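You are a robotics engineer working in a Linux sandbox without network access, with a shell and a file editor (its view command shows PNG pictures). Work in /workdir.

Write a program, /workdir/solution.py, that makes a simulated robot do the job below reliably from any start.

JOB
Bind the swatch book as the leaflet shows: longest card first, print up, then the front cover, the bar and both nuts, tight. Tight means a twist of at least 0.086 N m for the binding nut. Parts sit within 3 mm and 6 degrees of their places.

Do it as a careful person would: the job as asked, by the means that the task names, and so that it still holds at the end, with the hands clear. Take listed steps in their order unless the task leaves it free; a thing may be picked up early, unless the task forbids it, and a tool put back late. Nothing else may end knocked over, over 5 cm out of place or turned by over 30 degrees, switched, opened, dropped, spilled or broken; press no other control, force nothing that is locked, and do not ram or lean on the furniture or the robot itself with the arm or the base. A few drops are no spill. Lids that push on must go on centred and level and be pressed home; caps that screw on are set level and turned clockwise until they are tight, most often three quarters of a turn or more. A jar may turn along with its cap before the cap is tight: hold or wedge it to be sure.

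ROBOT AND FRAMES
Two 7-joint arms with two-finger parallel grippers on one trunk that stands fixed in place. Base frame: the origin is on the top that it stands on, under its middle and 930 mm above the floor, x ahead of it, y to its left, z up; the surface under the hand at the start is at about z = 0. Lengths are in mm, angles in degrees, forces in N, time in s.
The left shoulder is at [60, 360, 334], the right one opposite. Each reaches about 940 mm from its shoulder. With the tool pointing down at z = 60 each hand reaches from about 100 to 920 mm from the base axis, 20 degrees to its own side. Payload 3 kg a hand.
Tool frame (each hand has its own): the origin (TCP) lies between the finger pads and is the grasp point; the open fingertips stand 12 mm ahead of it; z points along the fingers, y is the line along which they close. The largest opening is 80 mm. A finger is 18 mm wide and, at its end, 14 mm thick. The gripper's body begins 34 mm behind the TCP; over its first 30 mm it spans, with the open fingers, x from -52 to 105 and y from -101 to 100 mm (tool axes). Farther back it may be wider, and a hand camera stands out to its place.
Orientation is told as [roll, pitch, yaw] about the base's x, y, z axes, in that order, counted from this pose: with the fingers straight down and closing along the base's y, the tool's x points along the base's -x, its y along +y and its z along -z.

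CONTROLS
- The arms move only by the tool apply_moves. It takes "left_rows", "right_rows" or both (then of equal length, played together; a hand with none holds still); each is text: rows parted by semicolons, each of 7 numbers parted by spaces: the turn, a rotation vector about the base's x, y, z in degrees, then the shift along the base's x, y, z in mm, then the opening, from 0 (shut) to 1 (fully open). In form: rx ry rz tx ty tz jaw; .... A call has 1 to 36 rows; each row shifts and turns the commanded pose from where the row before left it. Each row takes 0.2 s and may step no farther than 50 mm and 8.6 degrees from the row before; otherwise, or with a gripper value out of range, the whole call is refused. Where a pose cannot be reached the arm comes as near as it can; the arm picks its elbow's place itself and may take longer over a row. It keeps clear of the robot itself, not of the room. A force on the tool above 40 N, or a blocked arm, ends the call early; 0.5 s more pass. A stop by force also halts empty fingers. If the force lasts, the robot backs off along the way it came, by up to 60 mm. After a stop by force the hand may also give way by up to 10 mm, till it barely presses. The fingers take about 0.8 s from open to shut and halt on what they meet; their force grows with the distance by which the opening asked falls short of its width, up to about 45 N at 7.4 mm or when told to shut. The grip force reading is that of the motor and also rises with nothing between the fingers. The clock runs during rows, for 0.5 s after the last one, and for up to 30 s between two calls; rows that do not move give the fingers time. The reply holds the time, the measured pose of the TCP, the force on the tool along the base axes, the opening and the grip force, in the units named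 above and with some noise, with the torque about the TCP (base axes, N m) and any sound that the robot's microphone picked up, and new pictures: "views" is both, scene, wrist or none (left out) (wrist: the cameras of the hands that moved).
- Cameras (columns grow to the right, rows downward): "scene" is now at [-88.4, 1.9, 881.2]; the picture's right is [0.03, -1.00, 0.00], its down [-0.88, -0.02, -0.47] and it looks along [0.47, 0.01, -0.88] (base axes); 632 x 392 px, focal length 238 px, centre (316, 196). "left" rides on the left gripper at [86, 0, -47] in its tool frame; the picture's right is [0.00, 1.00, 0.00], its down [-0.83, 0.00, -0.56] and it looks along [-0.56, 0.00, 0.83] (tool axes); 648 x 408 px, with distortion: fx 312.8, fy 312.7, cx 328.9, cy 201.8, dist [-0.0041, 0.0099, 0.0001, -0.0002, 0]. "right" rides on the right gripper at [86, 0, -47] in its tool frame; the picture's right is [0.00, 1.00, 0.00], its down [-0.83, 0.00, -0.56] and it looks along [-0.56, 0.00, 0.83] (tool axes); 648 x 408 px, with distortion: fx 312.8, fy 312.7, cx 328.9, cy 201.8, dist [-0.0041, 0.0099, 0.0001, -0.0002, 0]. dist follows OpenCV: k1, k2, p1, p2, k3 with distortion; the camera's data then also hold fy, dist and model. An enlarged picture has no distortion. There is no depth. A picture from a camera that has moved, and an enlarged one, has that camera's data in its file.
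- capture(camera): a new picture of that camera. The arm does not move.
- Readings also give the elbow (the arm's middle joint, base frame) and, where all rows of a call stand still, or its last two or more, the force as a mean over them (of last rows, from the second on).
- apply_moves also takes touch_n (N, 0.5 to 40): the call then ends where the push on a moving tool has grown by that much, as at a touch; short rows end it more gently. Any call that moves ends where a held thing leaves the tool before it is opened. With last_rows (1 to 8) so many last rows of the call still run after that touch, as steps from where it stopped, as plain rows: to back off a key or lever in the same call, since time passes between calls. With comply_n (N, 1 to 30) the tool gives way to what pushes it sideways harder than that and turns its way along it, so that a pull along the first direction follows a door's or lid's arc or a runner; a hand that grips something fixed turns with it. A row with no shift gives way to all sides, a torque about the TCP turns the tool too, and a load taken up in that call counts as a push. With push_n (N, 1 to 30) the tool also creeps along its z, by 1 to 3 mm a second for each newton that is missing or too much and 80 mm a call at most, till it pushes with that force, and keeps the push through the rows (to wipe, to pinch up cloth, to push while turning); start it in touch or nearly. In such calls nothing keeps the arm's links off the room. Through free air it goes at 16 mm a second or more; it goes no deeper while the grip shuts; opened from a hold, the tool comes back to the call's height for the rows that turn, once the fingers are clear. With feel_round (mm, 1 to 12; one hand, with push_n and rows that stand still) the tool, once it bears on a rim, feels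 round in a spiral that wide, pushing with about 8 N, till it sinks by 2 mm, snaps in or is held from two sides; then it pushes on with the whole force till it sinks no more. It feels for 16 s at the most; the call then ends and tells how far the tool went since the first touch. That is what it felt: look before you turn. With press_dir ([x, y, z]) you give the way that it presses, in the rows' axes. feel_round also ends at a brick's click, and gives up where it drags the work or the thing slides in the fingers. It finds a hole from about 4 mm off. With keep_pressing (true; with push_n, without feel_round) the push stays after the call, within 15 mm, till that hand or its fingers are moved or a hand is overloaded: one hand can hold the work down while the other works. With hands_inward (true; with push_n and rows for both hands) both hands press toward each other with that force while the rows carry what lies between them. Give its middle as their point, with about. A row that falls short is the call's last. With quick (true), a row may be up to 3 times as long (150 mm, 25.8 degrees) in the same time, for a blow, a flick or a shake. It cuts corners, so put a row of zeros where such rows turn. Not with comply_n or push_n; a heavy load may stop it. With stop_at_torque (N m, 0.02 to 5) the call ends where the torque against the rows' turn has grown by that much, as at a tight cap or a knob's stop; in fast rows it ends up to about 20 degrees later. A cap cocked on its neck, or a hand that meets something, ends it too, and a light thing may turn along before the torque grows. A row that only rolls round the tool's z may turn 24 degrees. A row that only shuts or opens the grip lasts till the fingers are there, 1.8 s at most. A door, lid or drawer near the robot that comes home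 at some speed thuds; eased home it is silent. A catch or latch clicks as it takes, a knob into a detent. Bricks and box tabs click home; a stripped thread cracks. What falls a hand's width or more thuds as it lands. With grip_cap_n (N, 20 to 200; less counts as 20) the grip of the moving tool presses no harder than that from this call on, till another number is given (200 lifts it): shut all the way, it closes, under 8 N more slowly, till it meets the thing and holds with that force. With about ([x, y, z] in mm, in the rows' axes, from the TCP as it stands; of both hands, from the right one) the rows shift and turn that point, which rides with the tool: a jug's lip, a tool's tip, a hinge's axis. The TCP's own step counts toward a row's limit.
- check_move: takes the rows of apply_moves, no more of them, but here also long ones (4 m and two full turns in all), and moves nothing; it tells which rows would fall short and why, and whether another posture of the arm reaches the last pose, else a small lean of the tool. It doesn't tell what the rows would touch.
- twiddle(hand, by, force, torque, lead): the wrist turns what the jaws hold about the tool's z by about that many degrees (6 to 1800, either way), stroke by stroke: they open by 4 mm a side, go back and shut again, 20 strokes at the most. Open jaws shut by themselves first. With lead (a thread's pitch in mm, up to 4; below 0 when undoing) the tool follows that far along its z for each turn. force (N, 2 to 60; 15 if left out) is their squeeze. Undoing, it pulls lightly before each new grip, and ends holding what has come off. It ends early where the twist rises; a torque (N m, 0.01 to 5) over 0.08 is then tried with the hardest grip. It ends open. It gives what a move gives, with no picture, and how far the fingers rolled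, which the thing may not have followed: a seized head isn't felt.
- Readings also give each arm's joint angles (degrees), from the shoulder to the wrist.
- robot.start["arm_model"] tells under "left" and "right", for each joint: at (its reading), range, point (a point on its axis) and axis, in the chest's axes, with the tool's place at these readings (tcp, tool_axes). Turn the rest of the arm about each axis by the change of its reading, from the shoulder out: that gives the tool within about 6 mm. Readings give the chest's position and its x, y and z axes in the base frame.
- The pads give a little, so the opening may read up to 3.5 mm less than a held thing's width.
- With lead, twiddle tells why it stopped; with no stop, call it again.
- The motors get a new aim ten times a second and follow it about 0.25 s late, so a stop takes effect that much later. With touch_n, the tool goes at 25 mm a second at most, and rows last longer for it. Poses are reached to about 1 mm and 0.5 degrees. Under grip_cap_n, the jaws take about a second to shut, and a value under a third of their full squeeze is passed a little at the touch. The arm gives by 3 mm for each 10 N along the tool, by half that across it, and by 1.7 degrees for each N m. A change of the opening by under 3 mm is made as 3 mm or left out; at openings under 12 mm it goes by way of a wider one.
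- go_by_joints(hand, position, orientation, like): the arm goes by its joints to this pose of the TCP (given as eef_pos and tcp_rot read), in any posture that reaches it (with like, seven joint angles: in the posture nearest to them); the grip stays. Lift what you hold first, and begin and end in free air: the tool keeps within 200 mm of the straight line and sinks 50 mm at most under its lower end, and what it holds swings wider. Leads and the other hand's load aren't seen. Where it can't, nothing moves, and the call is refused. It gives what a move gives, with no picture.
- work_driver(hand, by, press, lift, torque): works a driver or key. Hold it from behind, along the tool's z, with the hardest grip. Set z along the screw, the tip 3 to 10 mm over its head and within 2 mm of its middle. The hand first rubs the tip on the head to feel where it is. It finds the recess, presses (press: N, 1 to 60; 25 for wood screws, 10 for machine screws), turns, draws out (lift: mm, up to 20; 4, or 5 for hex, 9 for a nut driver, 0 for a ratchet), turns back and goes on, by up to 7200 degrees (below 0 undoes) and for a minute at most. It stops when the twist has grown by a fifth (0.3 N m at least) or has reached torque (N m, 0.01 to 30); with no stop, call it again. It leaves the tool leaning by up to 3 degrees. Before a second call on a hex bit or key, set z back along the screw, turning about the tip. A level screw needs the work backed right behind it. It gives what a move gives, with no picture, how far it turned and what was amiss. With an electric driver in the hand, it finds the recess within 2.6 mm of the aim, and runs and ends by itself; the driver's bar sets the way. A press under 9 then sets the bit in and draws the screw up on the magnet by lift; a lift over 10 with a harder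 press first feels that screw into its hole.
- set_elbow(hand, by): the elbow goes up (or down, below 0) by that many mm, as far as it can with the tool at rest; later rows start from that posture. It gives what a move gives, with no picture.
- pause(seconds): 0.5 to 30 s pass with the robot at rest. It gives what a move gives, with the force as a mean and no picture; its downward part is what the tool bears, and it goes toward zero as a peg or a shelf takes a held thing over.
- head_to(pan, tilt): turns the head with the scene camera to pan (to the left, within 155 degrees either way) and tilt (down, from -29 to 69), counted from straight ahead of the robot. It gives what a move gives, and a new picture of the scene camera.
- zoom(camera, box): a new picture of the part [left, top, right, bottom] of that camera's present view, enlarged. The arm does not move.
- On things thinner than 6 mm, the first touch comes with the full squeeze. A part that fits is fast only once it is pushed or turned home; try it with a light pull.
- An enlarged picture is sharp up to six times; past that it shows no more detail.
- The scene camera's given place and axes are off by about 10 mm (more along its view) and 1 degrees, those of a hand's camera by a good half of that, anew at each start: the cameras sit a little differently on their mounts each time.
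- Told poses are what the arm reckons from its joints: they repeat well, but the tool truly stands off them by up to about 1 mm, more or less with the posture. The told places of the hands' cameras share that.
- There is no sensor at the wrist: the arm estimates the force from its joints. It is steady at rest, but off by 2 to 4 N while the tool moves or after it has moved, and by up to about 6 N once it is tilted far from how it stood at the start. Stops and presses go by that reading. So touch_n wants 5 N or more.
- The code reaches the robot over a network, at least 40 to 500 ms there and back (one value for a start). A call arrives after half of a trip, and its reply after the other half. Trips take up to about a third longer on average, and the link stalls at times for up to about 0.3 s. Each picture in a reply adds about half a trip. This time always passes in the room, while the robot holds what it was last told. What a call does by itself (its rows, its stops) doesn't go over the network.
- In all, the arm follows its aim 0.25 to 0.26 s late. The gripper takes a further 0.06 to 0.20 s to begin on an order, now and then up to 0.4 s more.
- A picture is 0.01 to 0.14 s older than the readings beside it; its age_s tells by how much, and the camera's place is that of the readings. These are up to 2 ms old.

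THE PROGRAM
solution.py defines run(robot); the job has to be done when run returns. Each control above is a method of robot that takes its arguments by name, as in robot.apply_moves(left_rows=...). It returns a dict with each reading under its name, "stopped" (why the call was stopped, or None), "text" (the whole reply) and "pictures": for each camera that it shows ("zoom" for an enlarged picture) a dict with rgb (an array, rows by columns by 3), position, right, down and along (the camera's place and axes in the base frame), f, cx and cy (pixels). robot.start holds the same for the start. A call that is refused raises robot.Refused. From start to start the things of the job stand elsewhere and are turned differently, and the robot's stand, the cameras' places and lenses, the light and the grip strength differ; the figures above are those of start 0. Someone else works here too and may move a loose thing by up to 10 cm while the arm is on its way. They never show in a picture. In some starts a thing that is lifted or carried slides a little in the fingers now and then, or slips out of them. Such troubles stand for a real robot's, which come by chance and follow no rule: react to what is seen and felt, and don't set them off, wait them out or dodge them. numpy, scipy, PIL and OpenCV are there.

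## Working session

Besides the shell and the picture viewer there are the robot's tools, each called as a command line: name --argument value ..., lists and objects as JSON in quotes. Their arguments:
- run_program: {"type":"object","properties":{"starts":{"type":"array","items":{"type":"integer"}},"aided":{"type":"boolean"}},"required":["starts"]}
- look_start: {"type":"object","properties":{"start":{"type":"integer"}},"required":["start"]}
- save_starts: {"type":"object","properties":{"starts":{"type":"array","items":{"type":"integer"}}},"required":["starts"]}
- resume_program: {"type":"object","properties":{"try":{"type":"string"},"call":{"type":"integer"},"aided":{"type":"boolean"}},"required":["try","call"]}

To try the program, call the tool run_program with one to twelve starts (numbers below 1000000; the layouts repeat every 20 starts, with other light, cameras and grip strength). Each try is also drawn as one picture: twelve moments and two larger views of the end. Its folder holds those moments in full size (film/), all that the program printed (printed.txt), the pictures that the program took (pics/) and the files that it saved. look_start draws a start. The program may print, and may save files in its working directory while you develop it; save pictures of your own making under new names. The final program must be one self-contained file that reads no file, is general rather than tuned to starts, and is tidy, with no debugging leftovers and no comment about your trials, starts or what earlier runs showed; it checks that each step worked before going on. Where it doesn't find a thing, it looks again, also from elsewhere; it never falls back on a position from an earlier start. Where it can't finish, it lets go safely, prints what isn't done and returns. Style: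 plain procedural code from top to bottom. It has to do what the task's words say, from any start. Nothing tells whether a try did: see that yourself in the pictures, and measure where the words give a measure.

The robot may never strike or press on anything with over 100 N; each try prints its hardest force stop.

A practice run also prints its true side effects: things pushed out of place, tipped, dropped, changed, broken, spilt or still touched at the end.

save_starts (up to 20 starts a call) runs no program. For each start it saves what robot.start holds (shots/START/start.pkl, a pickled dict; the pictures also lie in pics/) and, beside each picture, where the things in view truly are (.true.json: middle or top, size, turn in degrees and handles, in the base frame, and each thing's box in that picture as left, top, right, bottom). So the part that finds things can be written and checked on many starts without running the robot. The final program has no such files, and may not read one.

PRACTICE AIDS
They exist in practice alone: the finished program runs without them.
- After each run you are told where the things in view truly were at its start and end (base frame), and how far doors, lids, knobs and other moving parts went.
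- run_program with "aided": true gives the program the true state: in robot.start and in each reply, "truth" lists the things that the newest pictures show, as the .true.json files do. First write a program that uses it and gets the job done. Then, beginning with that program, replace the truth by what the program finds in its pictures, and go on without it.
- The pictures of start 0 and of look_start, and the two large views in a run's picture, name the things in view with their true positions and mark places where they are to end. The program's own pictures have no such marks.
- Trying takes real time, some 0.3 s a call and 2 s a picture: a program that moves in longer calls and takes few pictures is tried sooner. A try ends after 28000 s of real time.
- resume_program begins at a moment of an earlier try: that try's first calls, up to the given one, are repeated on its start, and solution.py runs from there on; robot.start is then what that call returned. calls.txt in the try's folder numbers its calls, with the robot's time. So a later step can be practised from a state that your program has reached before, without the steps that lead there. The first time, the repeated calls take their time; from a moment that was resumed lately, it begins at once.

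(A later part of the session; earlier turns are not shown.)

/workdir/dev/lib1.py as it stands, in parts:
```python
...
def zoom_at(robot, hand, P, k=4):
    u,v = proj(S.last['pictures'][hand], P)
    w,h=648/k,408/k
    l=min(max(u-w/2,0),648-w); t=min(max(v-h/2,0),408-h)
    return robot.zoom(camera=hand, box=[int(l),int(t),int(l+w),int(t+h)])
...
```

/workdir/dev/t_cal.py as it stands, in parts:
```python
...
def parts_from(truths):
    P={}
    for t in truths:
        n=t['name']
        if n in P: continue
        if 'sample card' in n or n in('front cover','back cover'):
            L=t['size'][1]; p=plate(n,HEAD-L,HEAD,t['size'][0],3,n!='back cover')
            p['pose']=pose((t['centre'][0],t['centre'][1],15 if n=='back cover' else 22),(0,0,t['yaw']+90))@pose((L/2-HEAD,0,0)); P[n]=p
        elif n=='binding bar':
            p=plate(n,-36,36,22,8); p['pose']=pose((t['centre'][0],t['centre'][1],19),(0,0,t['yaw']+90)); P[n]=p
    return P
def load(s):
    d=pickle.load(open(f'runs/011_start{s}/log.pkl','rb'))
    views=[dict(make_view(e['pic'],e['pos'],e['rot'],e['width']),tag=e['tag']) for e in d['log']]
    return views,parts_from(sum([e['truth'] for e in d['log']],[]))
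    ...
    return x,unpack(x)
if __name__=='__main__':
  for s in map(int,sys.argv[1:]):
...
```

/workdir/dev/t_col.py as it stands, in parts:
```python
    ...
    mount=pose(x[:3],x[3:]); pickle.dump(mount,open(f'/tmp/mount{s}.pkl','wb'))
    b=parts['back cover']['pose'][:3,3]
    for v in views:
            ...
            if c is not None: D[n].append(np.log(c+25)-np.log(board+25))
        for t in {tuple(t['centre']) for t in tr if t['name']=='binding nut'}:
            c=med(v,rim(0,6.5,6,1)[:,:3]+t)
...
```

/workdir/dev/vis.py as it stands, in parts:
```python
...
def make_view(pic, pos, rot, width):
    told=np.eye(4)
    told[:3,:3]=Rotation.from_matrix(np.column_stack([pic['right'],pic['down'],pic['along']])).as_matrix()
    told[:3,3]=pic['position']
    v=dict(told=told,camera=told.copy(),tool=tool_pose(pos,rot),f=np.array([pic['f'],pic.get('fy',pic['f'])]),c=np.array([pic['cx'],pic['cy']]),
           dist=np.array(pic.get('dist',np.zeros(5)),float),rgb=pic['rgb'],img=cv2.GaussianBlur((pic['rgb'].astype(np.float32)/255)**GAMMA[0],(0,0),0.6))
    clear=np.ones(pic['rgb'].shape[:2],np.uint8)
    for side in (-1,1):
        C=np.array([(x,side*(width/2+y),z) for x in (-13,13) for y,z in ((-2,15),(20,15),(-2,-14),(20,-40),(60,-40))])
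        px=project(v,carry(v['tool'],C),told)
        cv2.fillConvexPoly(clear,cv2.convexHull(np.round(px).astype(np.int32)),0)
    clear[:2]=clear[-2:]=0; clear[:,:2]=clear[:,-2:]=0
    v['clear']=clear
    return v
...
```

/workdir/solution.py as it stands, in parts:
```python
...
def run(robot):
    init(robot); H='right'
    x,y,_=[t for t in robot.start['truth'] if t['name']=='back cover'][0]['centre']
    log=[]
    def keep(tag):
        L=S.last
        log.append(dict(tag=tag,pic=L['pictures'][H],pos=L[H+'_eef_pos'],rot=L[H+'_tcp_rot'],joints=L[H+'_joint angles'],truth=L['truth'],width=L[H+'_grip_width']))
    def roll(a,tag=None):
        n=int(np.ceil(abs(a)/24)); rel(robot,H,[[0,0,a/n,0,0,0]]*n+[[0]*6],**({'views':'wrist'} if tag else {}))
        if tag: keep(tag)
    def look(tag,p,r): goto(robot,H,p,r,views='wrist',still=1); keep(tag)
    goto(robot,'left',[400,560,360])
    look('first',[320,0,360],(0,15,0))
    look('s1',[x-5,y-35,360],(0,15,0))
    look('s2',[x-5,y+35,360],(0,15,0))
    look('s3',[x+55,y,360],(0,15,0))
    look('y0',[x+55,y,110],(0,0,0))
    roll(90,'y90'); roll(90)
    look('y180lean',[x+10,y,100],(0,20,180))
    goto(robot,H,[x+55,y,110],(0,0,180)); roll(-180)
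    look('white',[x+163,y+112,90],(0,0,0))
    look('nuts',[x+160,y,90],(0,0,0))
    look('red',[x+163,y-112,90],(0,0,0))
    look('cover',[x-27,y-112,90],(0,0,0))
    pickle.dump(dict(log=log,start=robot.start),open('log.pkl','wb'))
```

View /tmp/m3.png

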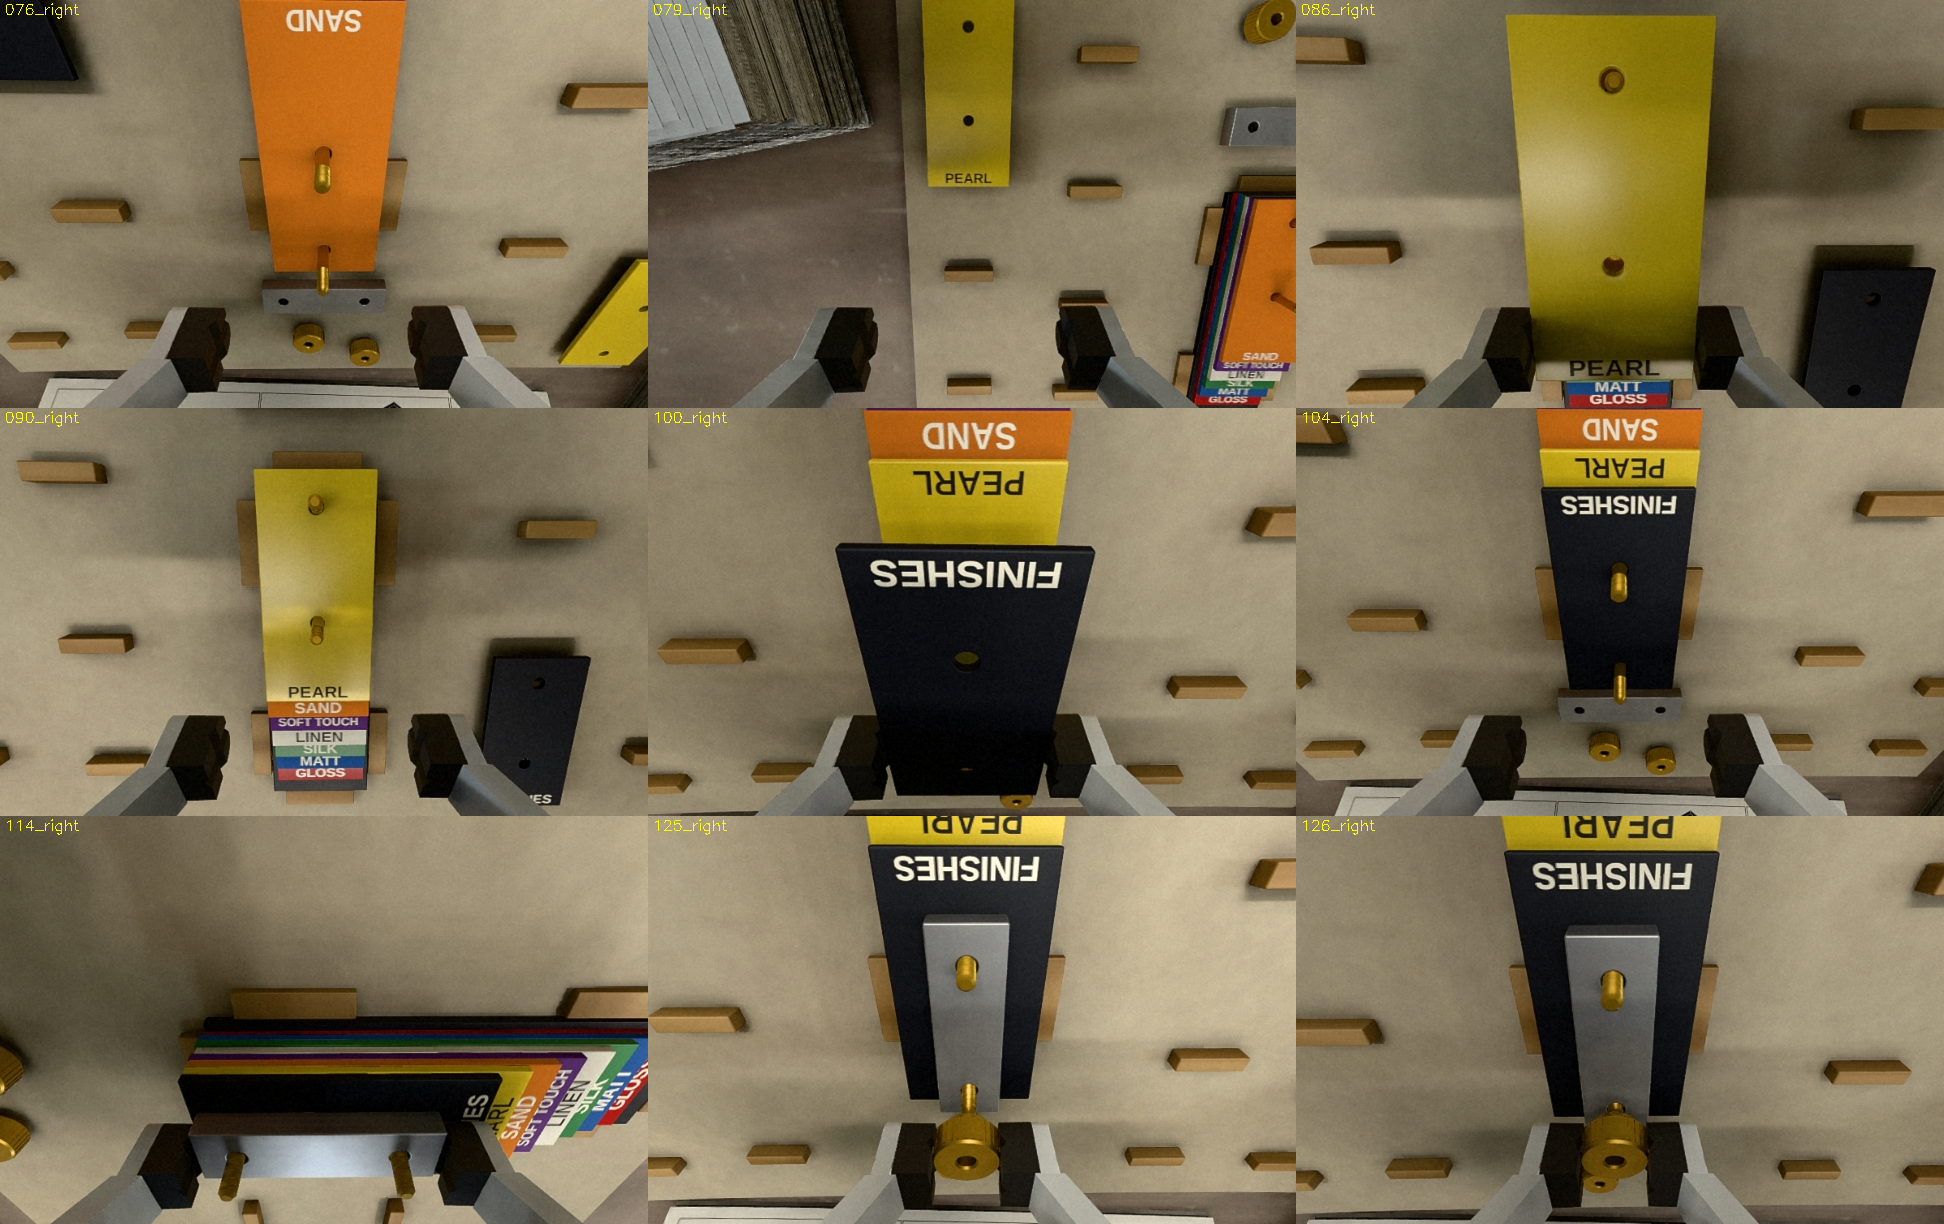

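```bash
cd /workdir; mkdir -p src; cat > src/a_head.py <<'E'
"""Binds the swatch book with the right hand and its camera.

The hand surveys the board, calibrates its camera on the parts that lie there, threads the
cards, the front cover and the bar onto the two posts, and screws both nuts tight.
Poses are 4 x 4 matrices in the base frame; lengths are in mm and angles in degrees.
A part's frame lies on its top face, midway between its holes, with x toward its bound end.
"""
from types import SimpleNamespace

import cv2
import numpy as np
from numpy.linalg import inv, norm
from scipy.spatial.transform import Rotation

# The kit.
CARD_LENGTHS = {"red": 160, "blue": 150, "green": 140, "white": 130, "purple": 120,
                "orange": 110, "yellow": 100}
HEAD = 37.0            # from the middle of the holes to a card's bound end
POST_X = 25.0          # from that middle to either hole or post
POST_HEIGHT = 43.0     # over the back cover
BOARD_TOP = 11.0
RISER = 8.0            # the cards wait on wooden strips of this height
LEAD = 0.8
TORQUE = 0.16          # N m; well over the 0.086 that counts as tight

# Colours against the board's: lightness, red-green and blue-yellow of the logarithms.
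BOARD_COLOUR = (5.06, 0.08, -0.20)
COLOURS = {"board": (0, 0, 0), "shadow": (-0.8, -0.01, -0.02), "table": (-0.2, 0.02, 0.05),
           "wood": (-0.35, 0.16, -0.38), "brass": (-0.73, 0.16, -1.05),
           "steel": (-0.26, -0.07, 0.16), "black": (-0.95, -0.07, 0.2),
           "red": (-0.97, 1.33, -0.76), "blue": (-0.44, -0.63, 0.93),
           "green": (-0.71, -0.84, 0.04), "white": (0.37, -0.05, 0.1),
           "purple": (-0.34, 0.32, 0.56), "orange": (-0.51, 0.45, -1.14),
           "yellow": (-0.19, 0.06, -1.24)}

# How far a part may be from where it is expected: x, y, z, roll, pitch, yaw.
LEVEL = (6, 6, 0.3, 0.1, 0.1, 5)
LOOSE = (8, 8, 8, 6, 6, 6)

world = SimpleNamespace()


# ---------------------------------------------------------------- geometry

def pose(shift=(0, 0, 0), turn=(0, 0, 0)):
    frame = np.eye(4)
    frame[:3, :3] = cv2.Rodrigues(np.radians(np.array(turn, float)))[0]
    frame[:3, 3] = shift
    return frame


def carry(frame, points):
    return np.asarray(points, float) @ frame[:3, :3].T + frame[:3, 3]


def raised(frame, height):
    return pose((0, 0, height)) @ frame


def turn_of(frame):
    return Rotation.from_matrix(frame[:3, :3]).as_rotvec(degrees=True)


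def yaw_of(frame):
    return np.degrees(np.arctan2(frame[1, 0], frame[0, 0]))


def tilt_of(frame):
    return np.degrees(np.arccos(min(1.0, abs(frame[2, 2]))))


def gap(one, other):
    """Distance and angle between two poses."""
    step = inv(one) @ other
    return norm(step[:3, 3]), norm(turn_of(step))


def grid(xs, ys, z=0.0):
    x, y = np.meshgrid(xs, ys)
    return np.dstack([x, y, np.full(x.shape, z)])


def solve(misfits, start, spread, scale, rounds=4):
    """Robust Gauss-Newton; the unknowns are expected to be within `spread` of zero."""
    x = np.array(start, float)
    prior = np.diag(1 / np.square(np.array(spread, float)))
    for _ in range(rounds):
        r = misfits(x)
        slope = np.column_stack([misfits(x + 0.01 * e) - r for e in np.eye(len(x))]) / 0.01
        weighted = slope.T / (scale ** 2 + r ** 2)
        x -= np.linalg.solve(weighted @ slope + prior, weighted @ r + prior @ x)
    return x


# ---------------------------------------------------------------- models of the parts

def rim(x, z, radius, outward, count):
    """Edge points of a circle, each with the normal of the wall below or above it."""
    angle = np.linspace(0, 2 * np.pi, count, endpoint=False)
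    unit = np.column_stack([np.cos(angle), np.sin(angle), np.zeros(count)])
    return np.hstack([unit * radius + (x, 0, z), unit * outward])


def plate(name, kind, colour, length, width, thick, rest):
    head = length / 2 if kind == "bar" else HEAD
    tail = head - length
    edges = [(x, s * width / 2, 0, 0, s, 0) for x in np.arange(tail + 2, head, 3) for s in (-1, 1)]
    edges += [(x, y, 0, s, 0, 0) for y in np.arange(2 - width / 2, width / 2 - 1, 2)
              for x, s in ((tail, -1), (head, 1))]
    if kind != "back":
        edges = np.vstack([edges, rim(POST_X, 0, 3, -1, 24), rim(-POST_X, 0, 3, -1, 24)])
    face = grid(np.linspace(tail, head, length // 3), np.linspace(-width, width, width // 3) / 2)
    return SimpleNamespace(name=name, kind=kind, colour=colour, head=head, tail=tail, width=width,
                           thick=thick, rest=rest, edges=np.array(edges, float),
                           face=face.reshape(-1, 3), pose=None, done=False)


def nut(name):
    face = np.vstack([rim(0, 0, radius, 1, 16)[:, :3] for radius in (5, 7.5, 10)])
    edges = np.vstack([rim(0, 0, 9.8, 1, 48), rim(0, -12, 9.8, 1, 48)])
    return SimpleNamespace(name=name, kind="nut", colour="brass", head=10, tail=-10, width=20,
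                           thick=12, rest=12, edges=edges, face=face, pose=None, done=False)


def make_kit():
    """The back cover, and the loose parts in the leaflet's order, each with its seat."""
    back = plate("back cover", "back", "black", 170, 54, 4, 4)
    colours = sorted(CARD_LENGTHS, key=CARD_LENGTHS.get, reverse=True)
    parts = [plate(c + " card", "card", c, CARD_LENGTHS[c], 48, 3, RISER + 3) for c in colours]
    parts.append(plate("front cover", "card", "black", 90, 48, 3, RISER + 3))
    parts.append(plate("bar", "bar", "steel", 72, 22, 8, 8))
    height = 0
    for part in parts:
        height += part.thick
        part.seat = pose((0, 0, height))
    for name, x in (("outer nut", POST_X), ("inner nut", -POST_X)):
        parts.append(nut(name))
        parts[-1].seat = pose((x, 0, height + 12))
    return back, parts


def middle_of(part):
    return pose(((part.head + part.tail) / 2, 0, 0))


def covers(part, points, margin):
    """Which points, given in the part's frame, lie over its outline grown by a margin."""
    x, y = points[..., 0], points[..., 1]
    if part.kind == "nut":
        return np.hypot(x, y) < part.head + margin
    return (x > part.tail - margin) & (x < part.head + margin) & (abs(y) < part.width / 2 + margin)


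def end_for_end(part, frame):
    return frame @ pose((part.head + part.tail, 0, 0), (0, 0, 180))


# ---------------------------------------------------------------- pictures

def project(view, points, mount=None):
    camera = view.tool @ (world.mount if mount is None else mount)
    local = (points - camera[:3, 3]) @ camera[:3, :3]
    flat = local[..., :2] / np.maximum(local[..., 2:], 5)
    r2 = np.minimum(flat[..., :1] ** 2 + flat[..., 1:] ** 2, 3)
    return flat * (1 + view.dist[0] * r2 + view.dist[1] * r2 ** 2) * view.focal + view.centre


def sample(image, pixels):
    mode = cv2.INTER_NEAREST if image.dtype == np.uint8 else cv2.INTER_LINEAR
    return cv2.remap(image, pixels.astype(np.float32), None, mode)


def tool_of(reply):
    frame = pose(reply["right_eef_pos"])
    frame[:3, :3] = Rotation.from_euler("xyz", reply["right_tcp_rot"], degrees=True).as_matrix()
    return frame @ pose(turn=(0, 180, 0))


def told_mount(reply):
    """The camera's pose on the tool as the robot tells it."""
    picture = reply["pictures"]["right"]
    camera = pose(picture["position"])
    axes = np.column_stack([picture["right"], picture["down"], picture["along"]])
    camera[:3, :3] = Rotation.from_matrix(axes).as_matrix()
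    return inv(tool_of(reply)) @ camera


def make_view(reply):
    picture = reply["pictures"]["right"]
    rgb = np.asarray(picture["rgb"], np.float32)
    view = SimpleNamespace(
        tool=tool_of(reply), focal=np.array([picture["f"], picture.get("fy", picture["f"])]),
        centre=np.array([picture["cx"], picture["cy"]]), dist=picture.get("dist", (0, 0)),
        log=np.log(cv2.GaussianBlur(rgb, (0, 0), 0.8) + 25),
        linear=cv2.GaussianBlur((rgb / 255) ** 2.2, (0, 0), 0.7),
        clear=np.zeros(rgb.shape[:2], np.uint8))
    view.clear[2:-2, 2:-2] = 1
    inner = reply["right_grip_width"] / 2
    for side in (-1, 1):
        corners = [(x, side * (inner + y), z) for x in (-12, 12)
                   for y, z in ((0, 14), (18, 14), (0, -14), (20, -40), (55, -40))]
        outline = project(view, carry(view.tool, corners)).round().astype(np.int32)
        cv2.fillConvexPoly(view.clear, cv2.convexHull(outline), 0)
    view.labels = name_colours(view)
    return view


def name_colours(view):
    """For each pixel the number of the nearest of COLOURS, with the board as the reference."""
    tones = view.log @ np.float32([[1 / 3, 1, -0.5], [1 / 3, -1, -0.5], [1 / 3, 0, 1]])
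    spots = project(view, carry(world.zone, grid(np.arange(-150, 151, 4), np.arange(-200, 201, 4))))
    found = sample(tones, spots)[sample(view.clear, spots) > 0]
    board = np.array(BOARD_COLOUR)
    for tolerance in (0.16, 0.1, 0.07):
        near = found[norm((found - board) * (0.2, 1, 1), axis=1) < tolerance]
        if len(near) > 50:
            board = np.median(near, axis=0)
    shades = list(enumerate(np.array(list(COLOURS.values()), float)))
    shades += [(number, 0.55 * tone + (0.1, 0, 0)) for number, tone in shades
               if list(COLOURS)[number] in CARD_LENGTHS and norm(tone[1:]) > 0.5]
    weight = np.float32([0.35, 1, 1])
    centres = np.float32([tone + board for _, tone in shades]) * weight
    nearest = ((tones * weight) @ centres.T - (centres ** 2).sum(axis=1) / 2).argmax(axis=2)
    return np.uint8([number for number, _ in shades])[nearest]


def shows(view, colour, points):
    """For a grid of points: which are in sight, and which of those show the colour."""
    pixels = project(view, points)
    seen = sample(view.clear, pixels) > 0
    return seen, seen & (sample(view.labels, pixels) == list(COLOURS).index(colour))


def search(view, part, around, reach, turns):
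    """The pose, in the plane of `around`, at which the part's outline best fits its colour."""
    own = int(np.hypot(part.head - part.tail, part.width) / 4 + 5)
    ticks = 2.0 * np.arange(-own - reach // 2, own + reach // 2 + 1)
    centre = around @ middle_of(part)
    points = carry(centre, grid(ticks, ticks))
    seen, match = shows(view, part.colour, points)
    for other in [world.back] + world.parts:
        if other is not part and other.kind == part.kind == "nut" and other.pose is not None:
            rays = points - (view.tool @ world.mount)[:3, 3]
            there = points + rays * (other.pose[2, 3] - 3 - points[..., 2:]) / rays[..., 2:]
            match &= ~covers(other, carry(inv(other.pose), there), 4)
    patch = grid(2.0 * np.arange(-own, own + 1), 2.0 * np.arange(-own, own + 1))
    best, found = 0.12, None
    for turn in [0] if part.kind == "nut" else turns:
        local = carry(middle_of(part) @ pose(turn=(0, 0, -turn)), patch)
        inside = covers(part, local, -1)
        ring = covers(part, local, 8) & ~covers(part, local, 2)
        score = (cv2.filter2D(np.float32(match), -1, 2 * (np.float32(inside) - ring))
                 - cv2.filter2D(np.float32(seen), -1, np.float32(inside))) / inside.sum()
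        _, top, _, (column, row) = cv2.minMaxLoc(score[own:-own, own:-own])
        if top > best:
            shift = (ticks[own + column], ticks[own + row], 0)
            best, found = top, centre @ pose(shift, (0, 0, turn)) @ inv(middle_of(part))
    return found


def trace_edges(view, part, frame, reach):
    """Finds the part's silhouette within `reach` pixels of where the pose puts it."""
    points, normals = part.edges[:, :3], part.edges[:, 3:]
    rays = points - (inv(frame) @ view.tool @ world.mount)[:3, 3]
    away = (rays * normals).sum(axis=1) / norm(rays, axis=1)
    keep = np.where(points[:, 2] < 0, -away, away) > 0.02
    points, normals = points[keep], normals[keep]
    at = project(view, carry(frame, points))
    along = project(view, carry(frame, points + 0.1 * np.cross((0, 0, 1), normals))) - at
    along /= norm(along, axis=1, keepdims=True) + 1e-9
    across = along[:, ::-1] * (1, -1)
    outward = project(view, carry(frame, points + 0.1 * normals)) - at
    across *= np.sign((across * outward).sum(axis=1, keepdims=True))
    steps = np.arange(-reach - 2.5, reach + 2.6, 0.5)
    line = at[:, None] + steps[:, None] * across[:, None]
    seen = sample(view.clear, line[:, 4:-4]).all(axis=1)
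    log, linear = (sum(sample(image, line + k * along[:, None]) for k in (-1, 0, 1)) / 3
                   for image in (view.log, view.linear))
    contrast = norm(log[:, 6:-4] - log[:, 4:-6], axis=2)
    unlike = norm(log[:, 1:-9] - log[:, :3].mean(axis=1, keepdims=True), axis=2)
    coarse = (contrast * np.exp(-(unlike / 0.3) ** 2)).argmax(axis=1)
    rows = np.arange(len(points))
    window = coarse[:, None] + np.arange(1, 10)
    slope = norm(linear[rows[:, None], window + 1] - linear[rows[:, None], window - 1], axis=2)
    peak = slope[:, 1:-1].argmax(axis=1) + 1
    left, top, right = (slope[rows, peak + k] for k in (-1, 0, 1))
    fine = np.clip((left - right) / np.minimum(left - 2 * top + right, -1e-9) / 2, -1, 1)
    offset = steps[window[rows, peak]] + fine / 2
    good = seen & (contrast[rows, coarse] > 0.04)
    return SimpleNamespace(view=view, points=points[good], normals=normals[good],
                           pixels=(at + offset[:, None] * across)[good], across=across[good],
                           sought=normals[seen])


def misfit(trace, frame, mount=None):
    offset = project(trace.view, carry(frame, trace.points), mount) - trace.pixels
    return (offset * trace.across).sum(axis=1)


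def fit(views, part, guess, spread, reaches=(8, 4, 2)):
    """The part's pose from its edges, or None if sides, ends and colour don't bear it out."""
    x = np.zeros(6)
    for reach in reaches:
        traces = [trace_edges(view, part, guess @ pose(x[:3], x[3:]), reach) for view in views]

        def misfits(x):
            return np.concatenate([misfit(t, guess @ pose(x[:3], x[3:])) for t in traces])

        x = solve(misfits, x, spread, reach / 4)
    frame = guess @ pose(x[:3], x[3:])
    hits = np.vstack([t.normals for t in traces])[abs(misfits(x)) < 1]
    sought = np.vstack([t.sought for t in traces])
    for axis in (0, 1):
        count = (abs(hits[:, axis]) > 0.6).sum()
        if count < max(4, 0.45 * (abs(sought[:, axis]) > 0.6).sum()) and part.kind != "nut":
            return None
    return frame if len(hits) >= max(12, 0.5 * len(sought)) else None


def print_evidence(view, part, frame):
    """How strongly the picture shows holes, posts and print where this pose puts them."""
    if part.kind == "back":
        groups = [grid((-POST_X, POST_X), [0], z) for z in (5, 15, 25, 35)]
    else:
        groups = [grid((-POST_X, POST_X), [0]),
                  grid(part.tail + np.arange(4, 10), np.r_[-12:-4, 5:13])]
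    pixels = project(view, carry(frame, part.face[None]))
    plain = np.median(sample(view.log, pixels)[sample(view.clear, pixels) > 0], axis=0)
    evidence = 0
    for group in groups:
        pixels = project(view, carry(frame, group))
        evidence += np.mean(norm(sample(view.log, pixels) - plain, axis=2)
                            * sample(view.clear, pixels))
    return evidence


def detect(view, part):
    """Looks for the part anywhere on and around the board."""
    around = raised(world.zone, part.rest) @ inv(middle_of(part))
    rough = search(view, part, around, 330, range(-90, 90, 5))
    if rough is None:
        return None
    rough = search(view, part, rough, 4, np.arange(-3, 3.1, 1.5))
    if rough is None or part.kind in ("nut", "bar"):
        return rough
    return max(rough, end_for_end(part, rough), key=lambda frame: print_evidence(view, part, frame))


def track(view, part, guess, spread, reach=16):
    """The part's pose if it is within `reach` of the guess."""
    rough = search(view, part, guess, reach, range(-6, 7, 3))
    return None if rough is None else fit([view], part, rough, spread)


def calibrate(views):
    """Fits the camera's mount, the board's height and the places of the plates to the views."""
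    plates = [p for p in [world.back] + world.parts if p.kind != "nut" and p.pose is not None]
    start = world.mount

    def unpack(x):
        moves = x[7:].reshape(-1, 3)
        return start @ pose(x[:3], x[3:6]), [
            raised(p.pose, x[6]) @ pose((m[0], m[1], 0), (0, 0, m[2])) for p, m in zip(plates, moves)]

    def misfits(x):
        mount, frames = unpack(x)
        return np.concatenate([misfit(trace, frames[k], mount) for k, trace in traces])

    traces = []
    for view in views:
        for k, part in enumerate(plates):
            frame = track(view, part, part.pose, (6, 6, 10, 1, 1, 3), 30)
            if frame is not None:
                traces.append((k, trace_edges(view, part, frame, 2)))
    if len({id(trace.view) for _, trace in traces}) < len(views):
        return False
    spread = (10, 10, 10, 1, 1, 1, 1) + (20, 20, 5) * len(plates)
    x = solve(misfits, np.zeros(len(spread)), spread, 20, 2)
    x = solve(misfits, x, spread, 2, 2)
    world.mount, frames = unpack(x)
    traces = [(k, trace_edges(view, part, frames[k], 3))
              for view in views for k, part in enumerate(plates)]
    traces = [(k, trace) for k, trace in traces if len(trace.points) > 10]
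    x = solve(misfits, x, spread, 0.5, 3)
    if np.median(abs(misfits(x))) > 0.7:
        world.mount = start
        return False
    world.mount, frames = unpack(x)
    world.zone = raised(world.zone, x[6])
    for part, frame in zip(plates, frames):
        part.pose = frame
    return True


def tall_things(views):
    """Points on whatever stands high around the board, by sweeping a plane through the views."""
    def local_mean(image):
        return cv2.blur(image, (7, 7))

    def texture(view, points):
        pixels = project(view, points)
        grey = sample(view.grey, pixels)
        grey -= local_mean(grey)
        return grey, local_mean(grey ** 2), local_mean(np.float32(sample(view.clear, pixels))) > 0.99

    for view in views:
        view.grey = view.log.mean(axis=2)
    camera = views[0].tool @ world.mount
    eye, floor = camera[:3, 3], world.zone[2, 3] - BOARD_TOP
    rays = grid(np.arange(-1.05, 1.05, 0.0064), np.arange(-0.65, 0.66, 0.0064), 1) @ camera[:3, :3].T
    rays /= -rays[..., 2:]
    own, own_power, own_seen = texture(views[0], eye + 100 * rays)
    drops = 1 / np.linspace(1 / (eye[2] - floor + 8), 1 / (eye[2] - floor - 210), 60)
    scores = []
    for drop in drops:
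        agreements = []
        for view in views[1:]:
            grey, power, seen = texture(view, eye + drop * rays)
            agreements.append(seen * local_mean(own * grey) / np.sqrt(own_power * power + 1e-8))
        scores.append(np.min(agreements, axis=0))
    level = np.argmax(scores, axis=0).astype(np.uint8)
    sure = own_seen & (np.max(scores, axis=0) > 0.8) & (own_power > 0.02 ** 2)
    sure &= cv2.absdiff(level, cv2.medianBlur(level, 5)) <= 1
    sure &= (drops[level] < eye[2] - floor - 35) & (level < len(drops) - 1)
    sure = cv2.morphologyEx(np.uint8(sure), cv2.MORPH_OPEN, np.ones((3, 3), np.uint8)) > 0
    points = (eye + drops[level][..., None] * rays)[sure]
    return 4 * np.unique(np.round(points / 4), axis=0)
E
cat > dev/t_init.py <<'E'
import sys,pickle,time; sys.path.insert(0,'src')
from a_head import *
import a_head as A
np.set_printoptions(precision=2,suppress=True,linewidth=200)
def reply(e): return {'right_eef_pos':e['pos'],'right_tcp_rot':e['rot'],'right_grip_width':e['width'],'pictures':{'right':e['pic']}}
def truths(log):
    T={}
    for e in log:
        for t in e['truth']:
            if t['name']=='binding nut': T.setdefault('nuts',set()).add(tuple(t['centre']))
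            else: T[t['name'].replace(' sample','').replace('binding ','')]=t
    return T
def err(p,frame,T):
    if frame is None: return np.full(4,np.nan)
    c=(frame@middle_of(p))[:3,3]
    if p.kind=='nut': t=min(T['nuts'],key=lambda t:norm(c[:2]-t[:2])); return np.r_[c-t-(0,0,6),0]
    t=T[p.name]; m=180 if p.kind=='bar' else 360
    return np.r_[c[:2]-t['centre'][:2],c[2]-11-p.rest,(yaw_of(frame)-t['yaw']-90+m/2)%m-m/2]
def init(s,verbose=True):
    d=pickle.load(open(f'runs/012_start{s}/log.pkl','rb')); log=d['log']; T=truths(log); R={e['tag']:reply(e) for e in log}
    world.mount=told_mount(d['start']); m0=world.mount; world.zone=pose((370,0,BOARD_TOP)); world.back,world.parts=make_kit(); allp=[world.back]+world.parts
    t0=time.process_time()
    v=make_view(R['first'])
    for p in allp: p.pose=detect(v,p)
    E=np.array([err(p,p.pose,T) for p in allp]); t1=time.process_time()
    E[:,:2]-=np.nanmedian(E[:,:2],0)
    if verbose: print(s,'first: max dev',np.max(abs(E),0),'t %.1f'%(t1-t0),end=' ')
    c=np.mean([(p.pose@middle_of(p))[:3,3] for p in allp if p.pose is not None and p.kind=='card'],0); world.zone=pose((c[0],c[1],BOARD_TOP))
    views=[make_view(R[k]) for k in ('s3','s1','s2','y0','y90','y180lean')]
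    ok=calibrate(views[:1]+views[3:]); t2=time.process_time()
    dm=inv(m0)@world.mount
    E=np.array([err(p,p.pose,T) for p in allp[:10]])
    if verbose: print('cal',ok,dm[:3,3],turn_of(dm),'t %.1f'%(t2-t1),'mean',E.mean(0),'sd',E.std(0))
    return R,T,views
if __name__=='__main__':
  for s in map(int,sys.argv[1:]):
    R,T,views=init(s)
    for tag,k in (('white',3),('red',0),('cover',7),('nuts',8),('nuts',9),('nuts',10)):
        v=make_view(R[tag]); p=world.parts[k]
        print('    ',p.name.ljust(12),err(p,track(v,p,p.pose,LEVEL),T),err(p,f:=track(v,p,p.pose,LOOSE),T),None if f is None else tilt_of(f).round(1))
E
export OMP_NUM_THREADS=1; time python3 dev/t_init.py 21 36 38
```

```text
21 first: max dev [4. 2. 0. 3.] t 6.3 cal True [-3.13 -0.34 -3.06] [ 0.62 -0.54  0.47] t 1.0 mean [-0.54 -0.45  0.79 -0.13] sd [0.27 0.27 0.   0.12]
     white card   [-0.21  0.04  0.23 -0.04] [-0.2   0.04  0.15 -0.05] 0.1
     red card     [-0.19 -0.31  0.73 -0.01] [-0.18 -0.32  0.67 -0.01] 0.3
     front cover  [-0.45 -0.23  0.82 -0.02] [-0.51 -0.29  0.72 -0.02] 0.8
     bar          [nan nan nan nan] [nan nan nan nan] None
     outer nut    [ 1.13 -0.21 -0.14  0.  ] [ 9.79 -2.31 -7.16  0.  ] 9.7
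     inner nut    [ 1.21  0.25 -0.19  0.  ] [ 9.38  2.61 -6.89  0.  ] 8.1
36 first: max dev [  6.5 112.    0.  178.5] t 6.2 cal True [-1.86 -1.61  6.1 ] [ 0.16 -0.1  -0.1 ] t 0.9 mean [ 0.77  9.88  2.49 17.53] sd [ 3.81 34.5   0.   53.82]
     white card   [-0.19 -0.83  1.82 -0.38] [-0.18 -0.83  1.69 -0.38] 0.3
     red card     [-0.52 -0.46  1.89 -0.47] [-0.5  -0.39  1.5  -0.51] 0.5
     front cover  [nan nan nan nan] [nan nan nan nan] None
     bar          [-0.96 -0.77  1.96  0.03] [-0.78 -0.64  1.82 -0.28] 1.4
     outer nut    [ 1.93 -0.51 -0.17  0.  ] [12.45  1.43 -7.54  0.  ] 7.7
     inner nut    [nan nan nan nan] [ 8.96 -3.83 -6.02  0.  ] 7.9
38 first: max dev [ 11.  110.5   0.  178.5] t 6.3 cal True [-7.61  4.34 -5.44] [-0.51  0.3  -0.41] t 1.0 mean [  0.34  11.71   1.33 -17.6 ] sd [ 2.05 32.98  0.   54.11]
     white card   [0.19 0.54 0.82 0.36] [0.19 0.54 0.63 0.35] 0.4
     red card     [0.34 0.7  0.79 0.33] [0.36 0.73 0.46 0.31] 0.4
     front cover  [nan nan nan nan] [nan nan nan nan] None
     bar          [-0.38  0.49  1.18  0.79] [-0.14  1.34  0.62 -0.49] 2.9
     outer nut    [ 1.39  0.81 -0.11  0.  ] [ 3.28  0.88 -0.61  0.  ] 11.5
     inner nut    [ 1.09  1.27 -0.13  0.  ] [ 9.61  4.24 -7.92  0.  ] 7.6
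real	0m22.778s
user	0m22.415s
sys	0m0.296s
```

```bash
cd /workdir; python3 - <<'E'
s=open('src/a_head.py').read()
a=s.index('def search('); b=s.index('def trace_edges(')
s=s[:a]+'''def search(view, part, around, reach, turns):
    """The pose, in the plane of `around`, at which the part's outline best fits its colour."""
    step = 3.0 if reach > 100 else 1.5
    own = int((np.hypot(part.head - part.tail, part.width) / 2 + 9) / step)
    ticks = step * np.arange(-own - int(reach / step), own + int(reach / step) + 1)
    centre = around @ middle_of(part)
    points = carry(centre, grid(ticks, ticks))
    seen, match = shows(view, part.colour, points)
    rays = points - (view.tool @ world.mount)[:3, 3]
    for other in [world.back] + world.parts:
        if other is not part and other.colour == part.colour and other.pose is not None:
            there = points + rays * (other.pose[2, 3] - points[..., 2:]) / rays[..., 2:]
            if other.pose[2, 3] > around[2, 3] - 12 and part is not world.back:
                seen &= ~covers(other, carry(inv(other.pose), there), 3)
    signs = np.float32(seen) * np.where(match, np.float32(1), np.float32(-1))
    patch = grid(step * np.arange(-own, own + 1), step * np.arange(-own, own + 1))
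    best, found = 0.35, None
    for turn in [0] if part.kind == "nut" else turns:
        local = carry(middle_of(part) @ pose(turn=(0, 0, -turn)), patch)
        inside = covers(part, local, -1)
        ring = covers(part, local, 8) & ~covers(part, local, 2)
        score = cv2.filter2D(signs, -1, np.float32(inside / inside.sum() - 0.6 * ring / ring.sum()))
        _, top, _, (column, row) = cv2.minMaxLoc(score[own:-own, own:-own])
        if top > best:
            shift = (ticks[own + column], ticks[own + row], 0)
            best, found = top, centre @ pose(shift, (0, 0, turn)) @ inv(middle_of(part))
    return found


'''+s[b:]
s=s.replace("range(-90, 90, 5))","range(-90, 90, 6))")
open('src/a_head.py','w').write(s)
E
cat >> dev/t_init.py <<'E'
def crop(view,part,frame,half,k,reach=2):
    rgb=np.clip(np.exp(view.log)-25,0,255).astype(np.uint8) if not hasattr(view,'rgb') else view.rgb
    c=project(view,carry(frame,[0,0,-part.thick/2])); x0,y0=np.round(c).astype(int)-half
    M=np.array([[k,0,(-x0+.5)*k-.5],[0,k,(-y0+.5)*k-.5]],float)
    im=cv2.warpAffine(np.ascontiguousarray(rgb[...,::-1]),M,(2*half[0]*k,2*half[1]*k),flags=cv2.INTER_CUBIC)
    t=trace_edges(view,part,frame,reach)
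    for p in project(view,carry(frame,t.points)): cv2.circle(im,tuple(np.round(M@np.r_[p,1]).astype(int)),1,(255,255,0),-1)
    for p in t.pixels: cv2.circle(im,tuple(np.round(M@np.r_[p,1]).astype(int)),1,(0,0,255),-1)
    return im
E
cat > /tmp/a.py <<'E'
import sys; sys.path.insert(0,'dev')
from t_init import *
ims=[]
for s in (21,36,38,22):
    R,T,views=init(s)
    v=make_view(R['nuts']); v.rgb=R['nuts']['pictures']['right']['rgb']
    t=sorted(T['nuts'])[0]
    ims.append(crop(v,world.parts[9],pose(np.array(t)+(0,0,6+world.zone[2,3]-11)),np.array([36,36]),6,4))
    p=world.parts[8]
    ims.append(crop(v,p,p.pose,np.array([108,54]),4,3))
cv2.imwrite('/tmp/m4.png',np.vstack([np.hstack(ims[i:i+2]) for i in (0,2,4)]))
E
export OMP_NUM_THREADS=1; python3 /tmp/a.py
```

```text
21 first: max dev [4.5  2.25 0.   3.  ] t 1.5 cal True [-3.11 -0.35 -2.88] [ 0.62 -0.54  0.47] t 1.0 mean [-0.54 -0.44  0.64 -0.13] sd [0.27 0.28 0.   0.12]
36 first: max dev [2.75 3.75 0.   1.5 ] t 1.6 cal True [-1.98 -1.43  5.98] [ 0.17 -0.07 -0.16] t 0.9 mean [-0.28 -1.53  2.69 -0.25] sd [0.79 0.5  0.   0.24]
38 first: max dev [3.75 4.5  0.   1.5 ] t 1.4 cal True [-7.65  4.4  -5.44] [-0.49  0.31 -0.42] t 0.9 mean [-0.13  0.67  1.31  0.44] sd [1.21 0.64 0.   0.07]
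22 first: max dev [4.75 3.25 0.   3.  ] t 1.4 cal True [ 2.76 -3.16 -3.24] [-0.65 -0.37  0.4 ] t 0.9 mean [-0.27 -0.04  0.48  0.08] sd [0.4  0.24 0.   0.14]
```

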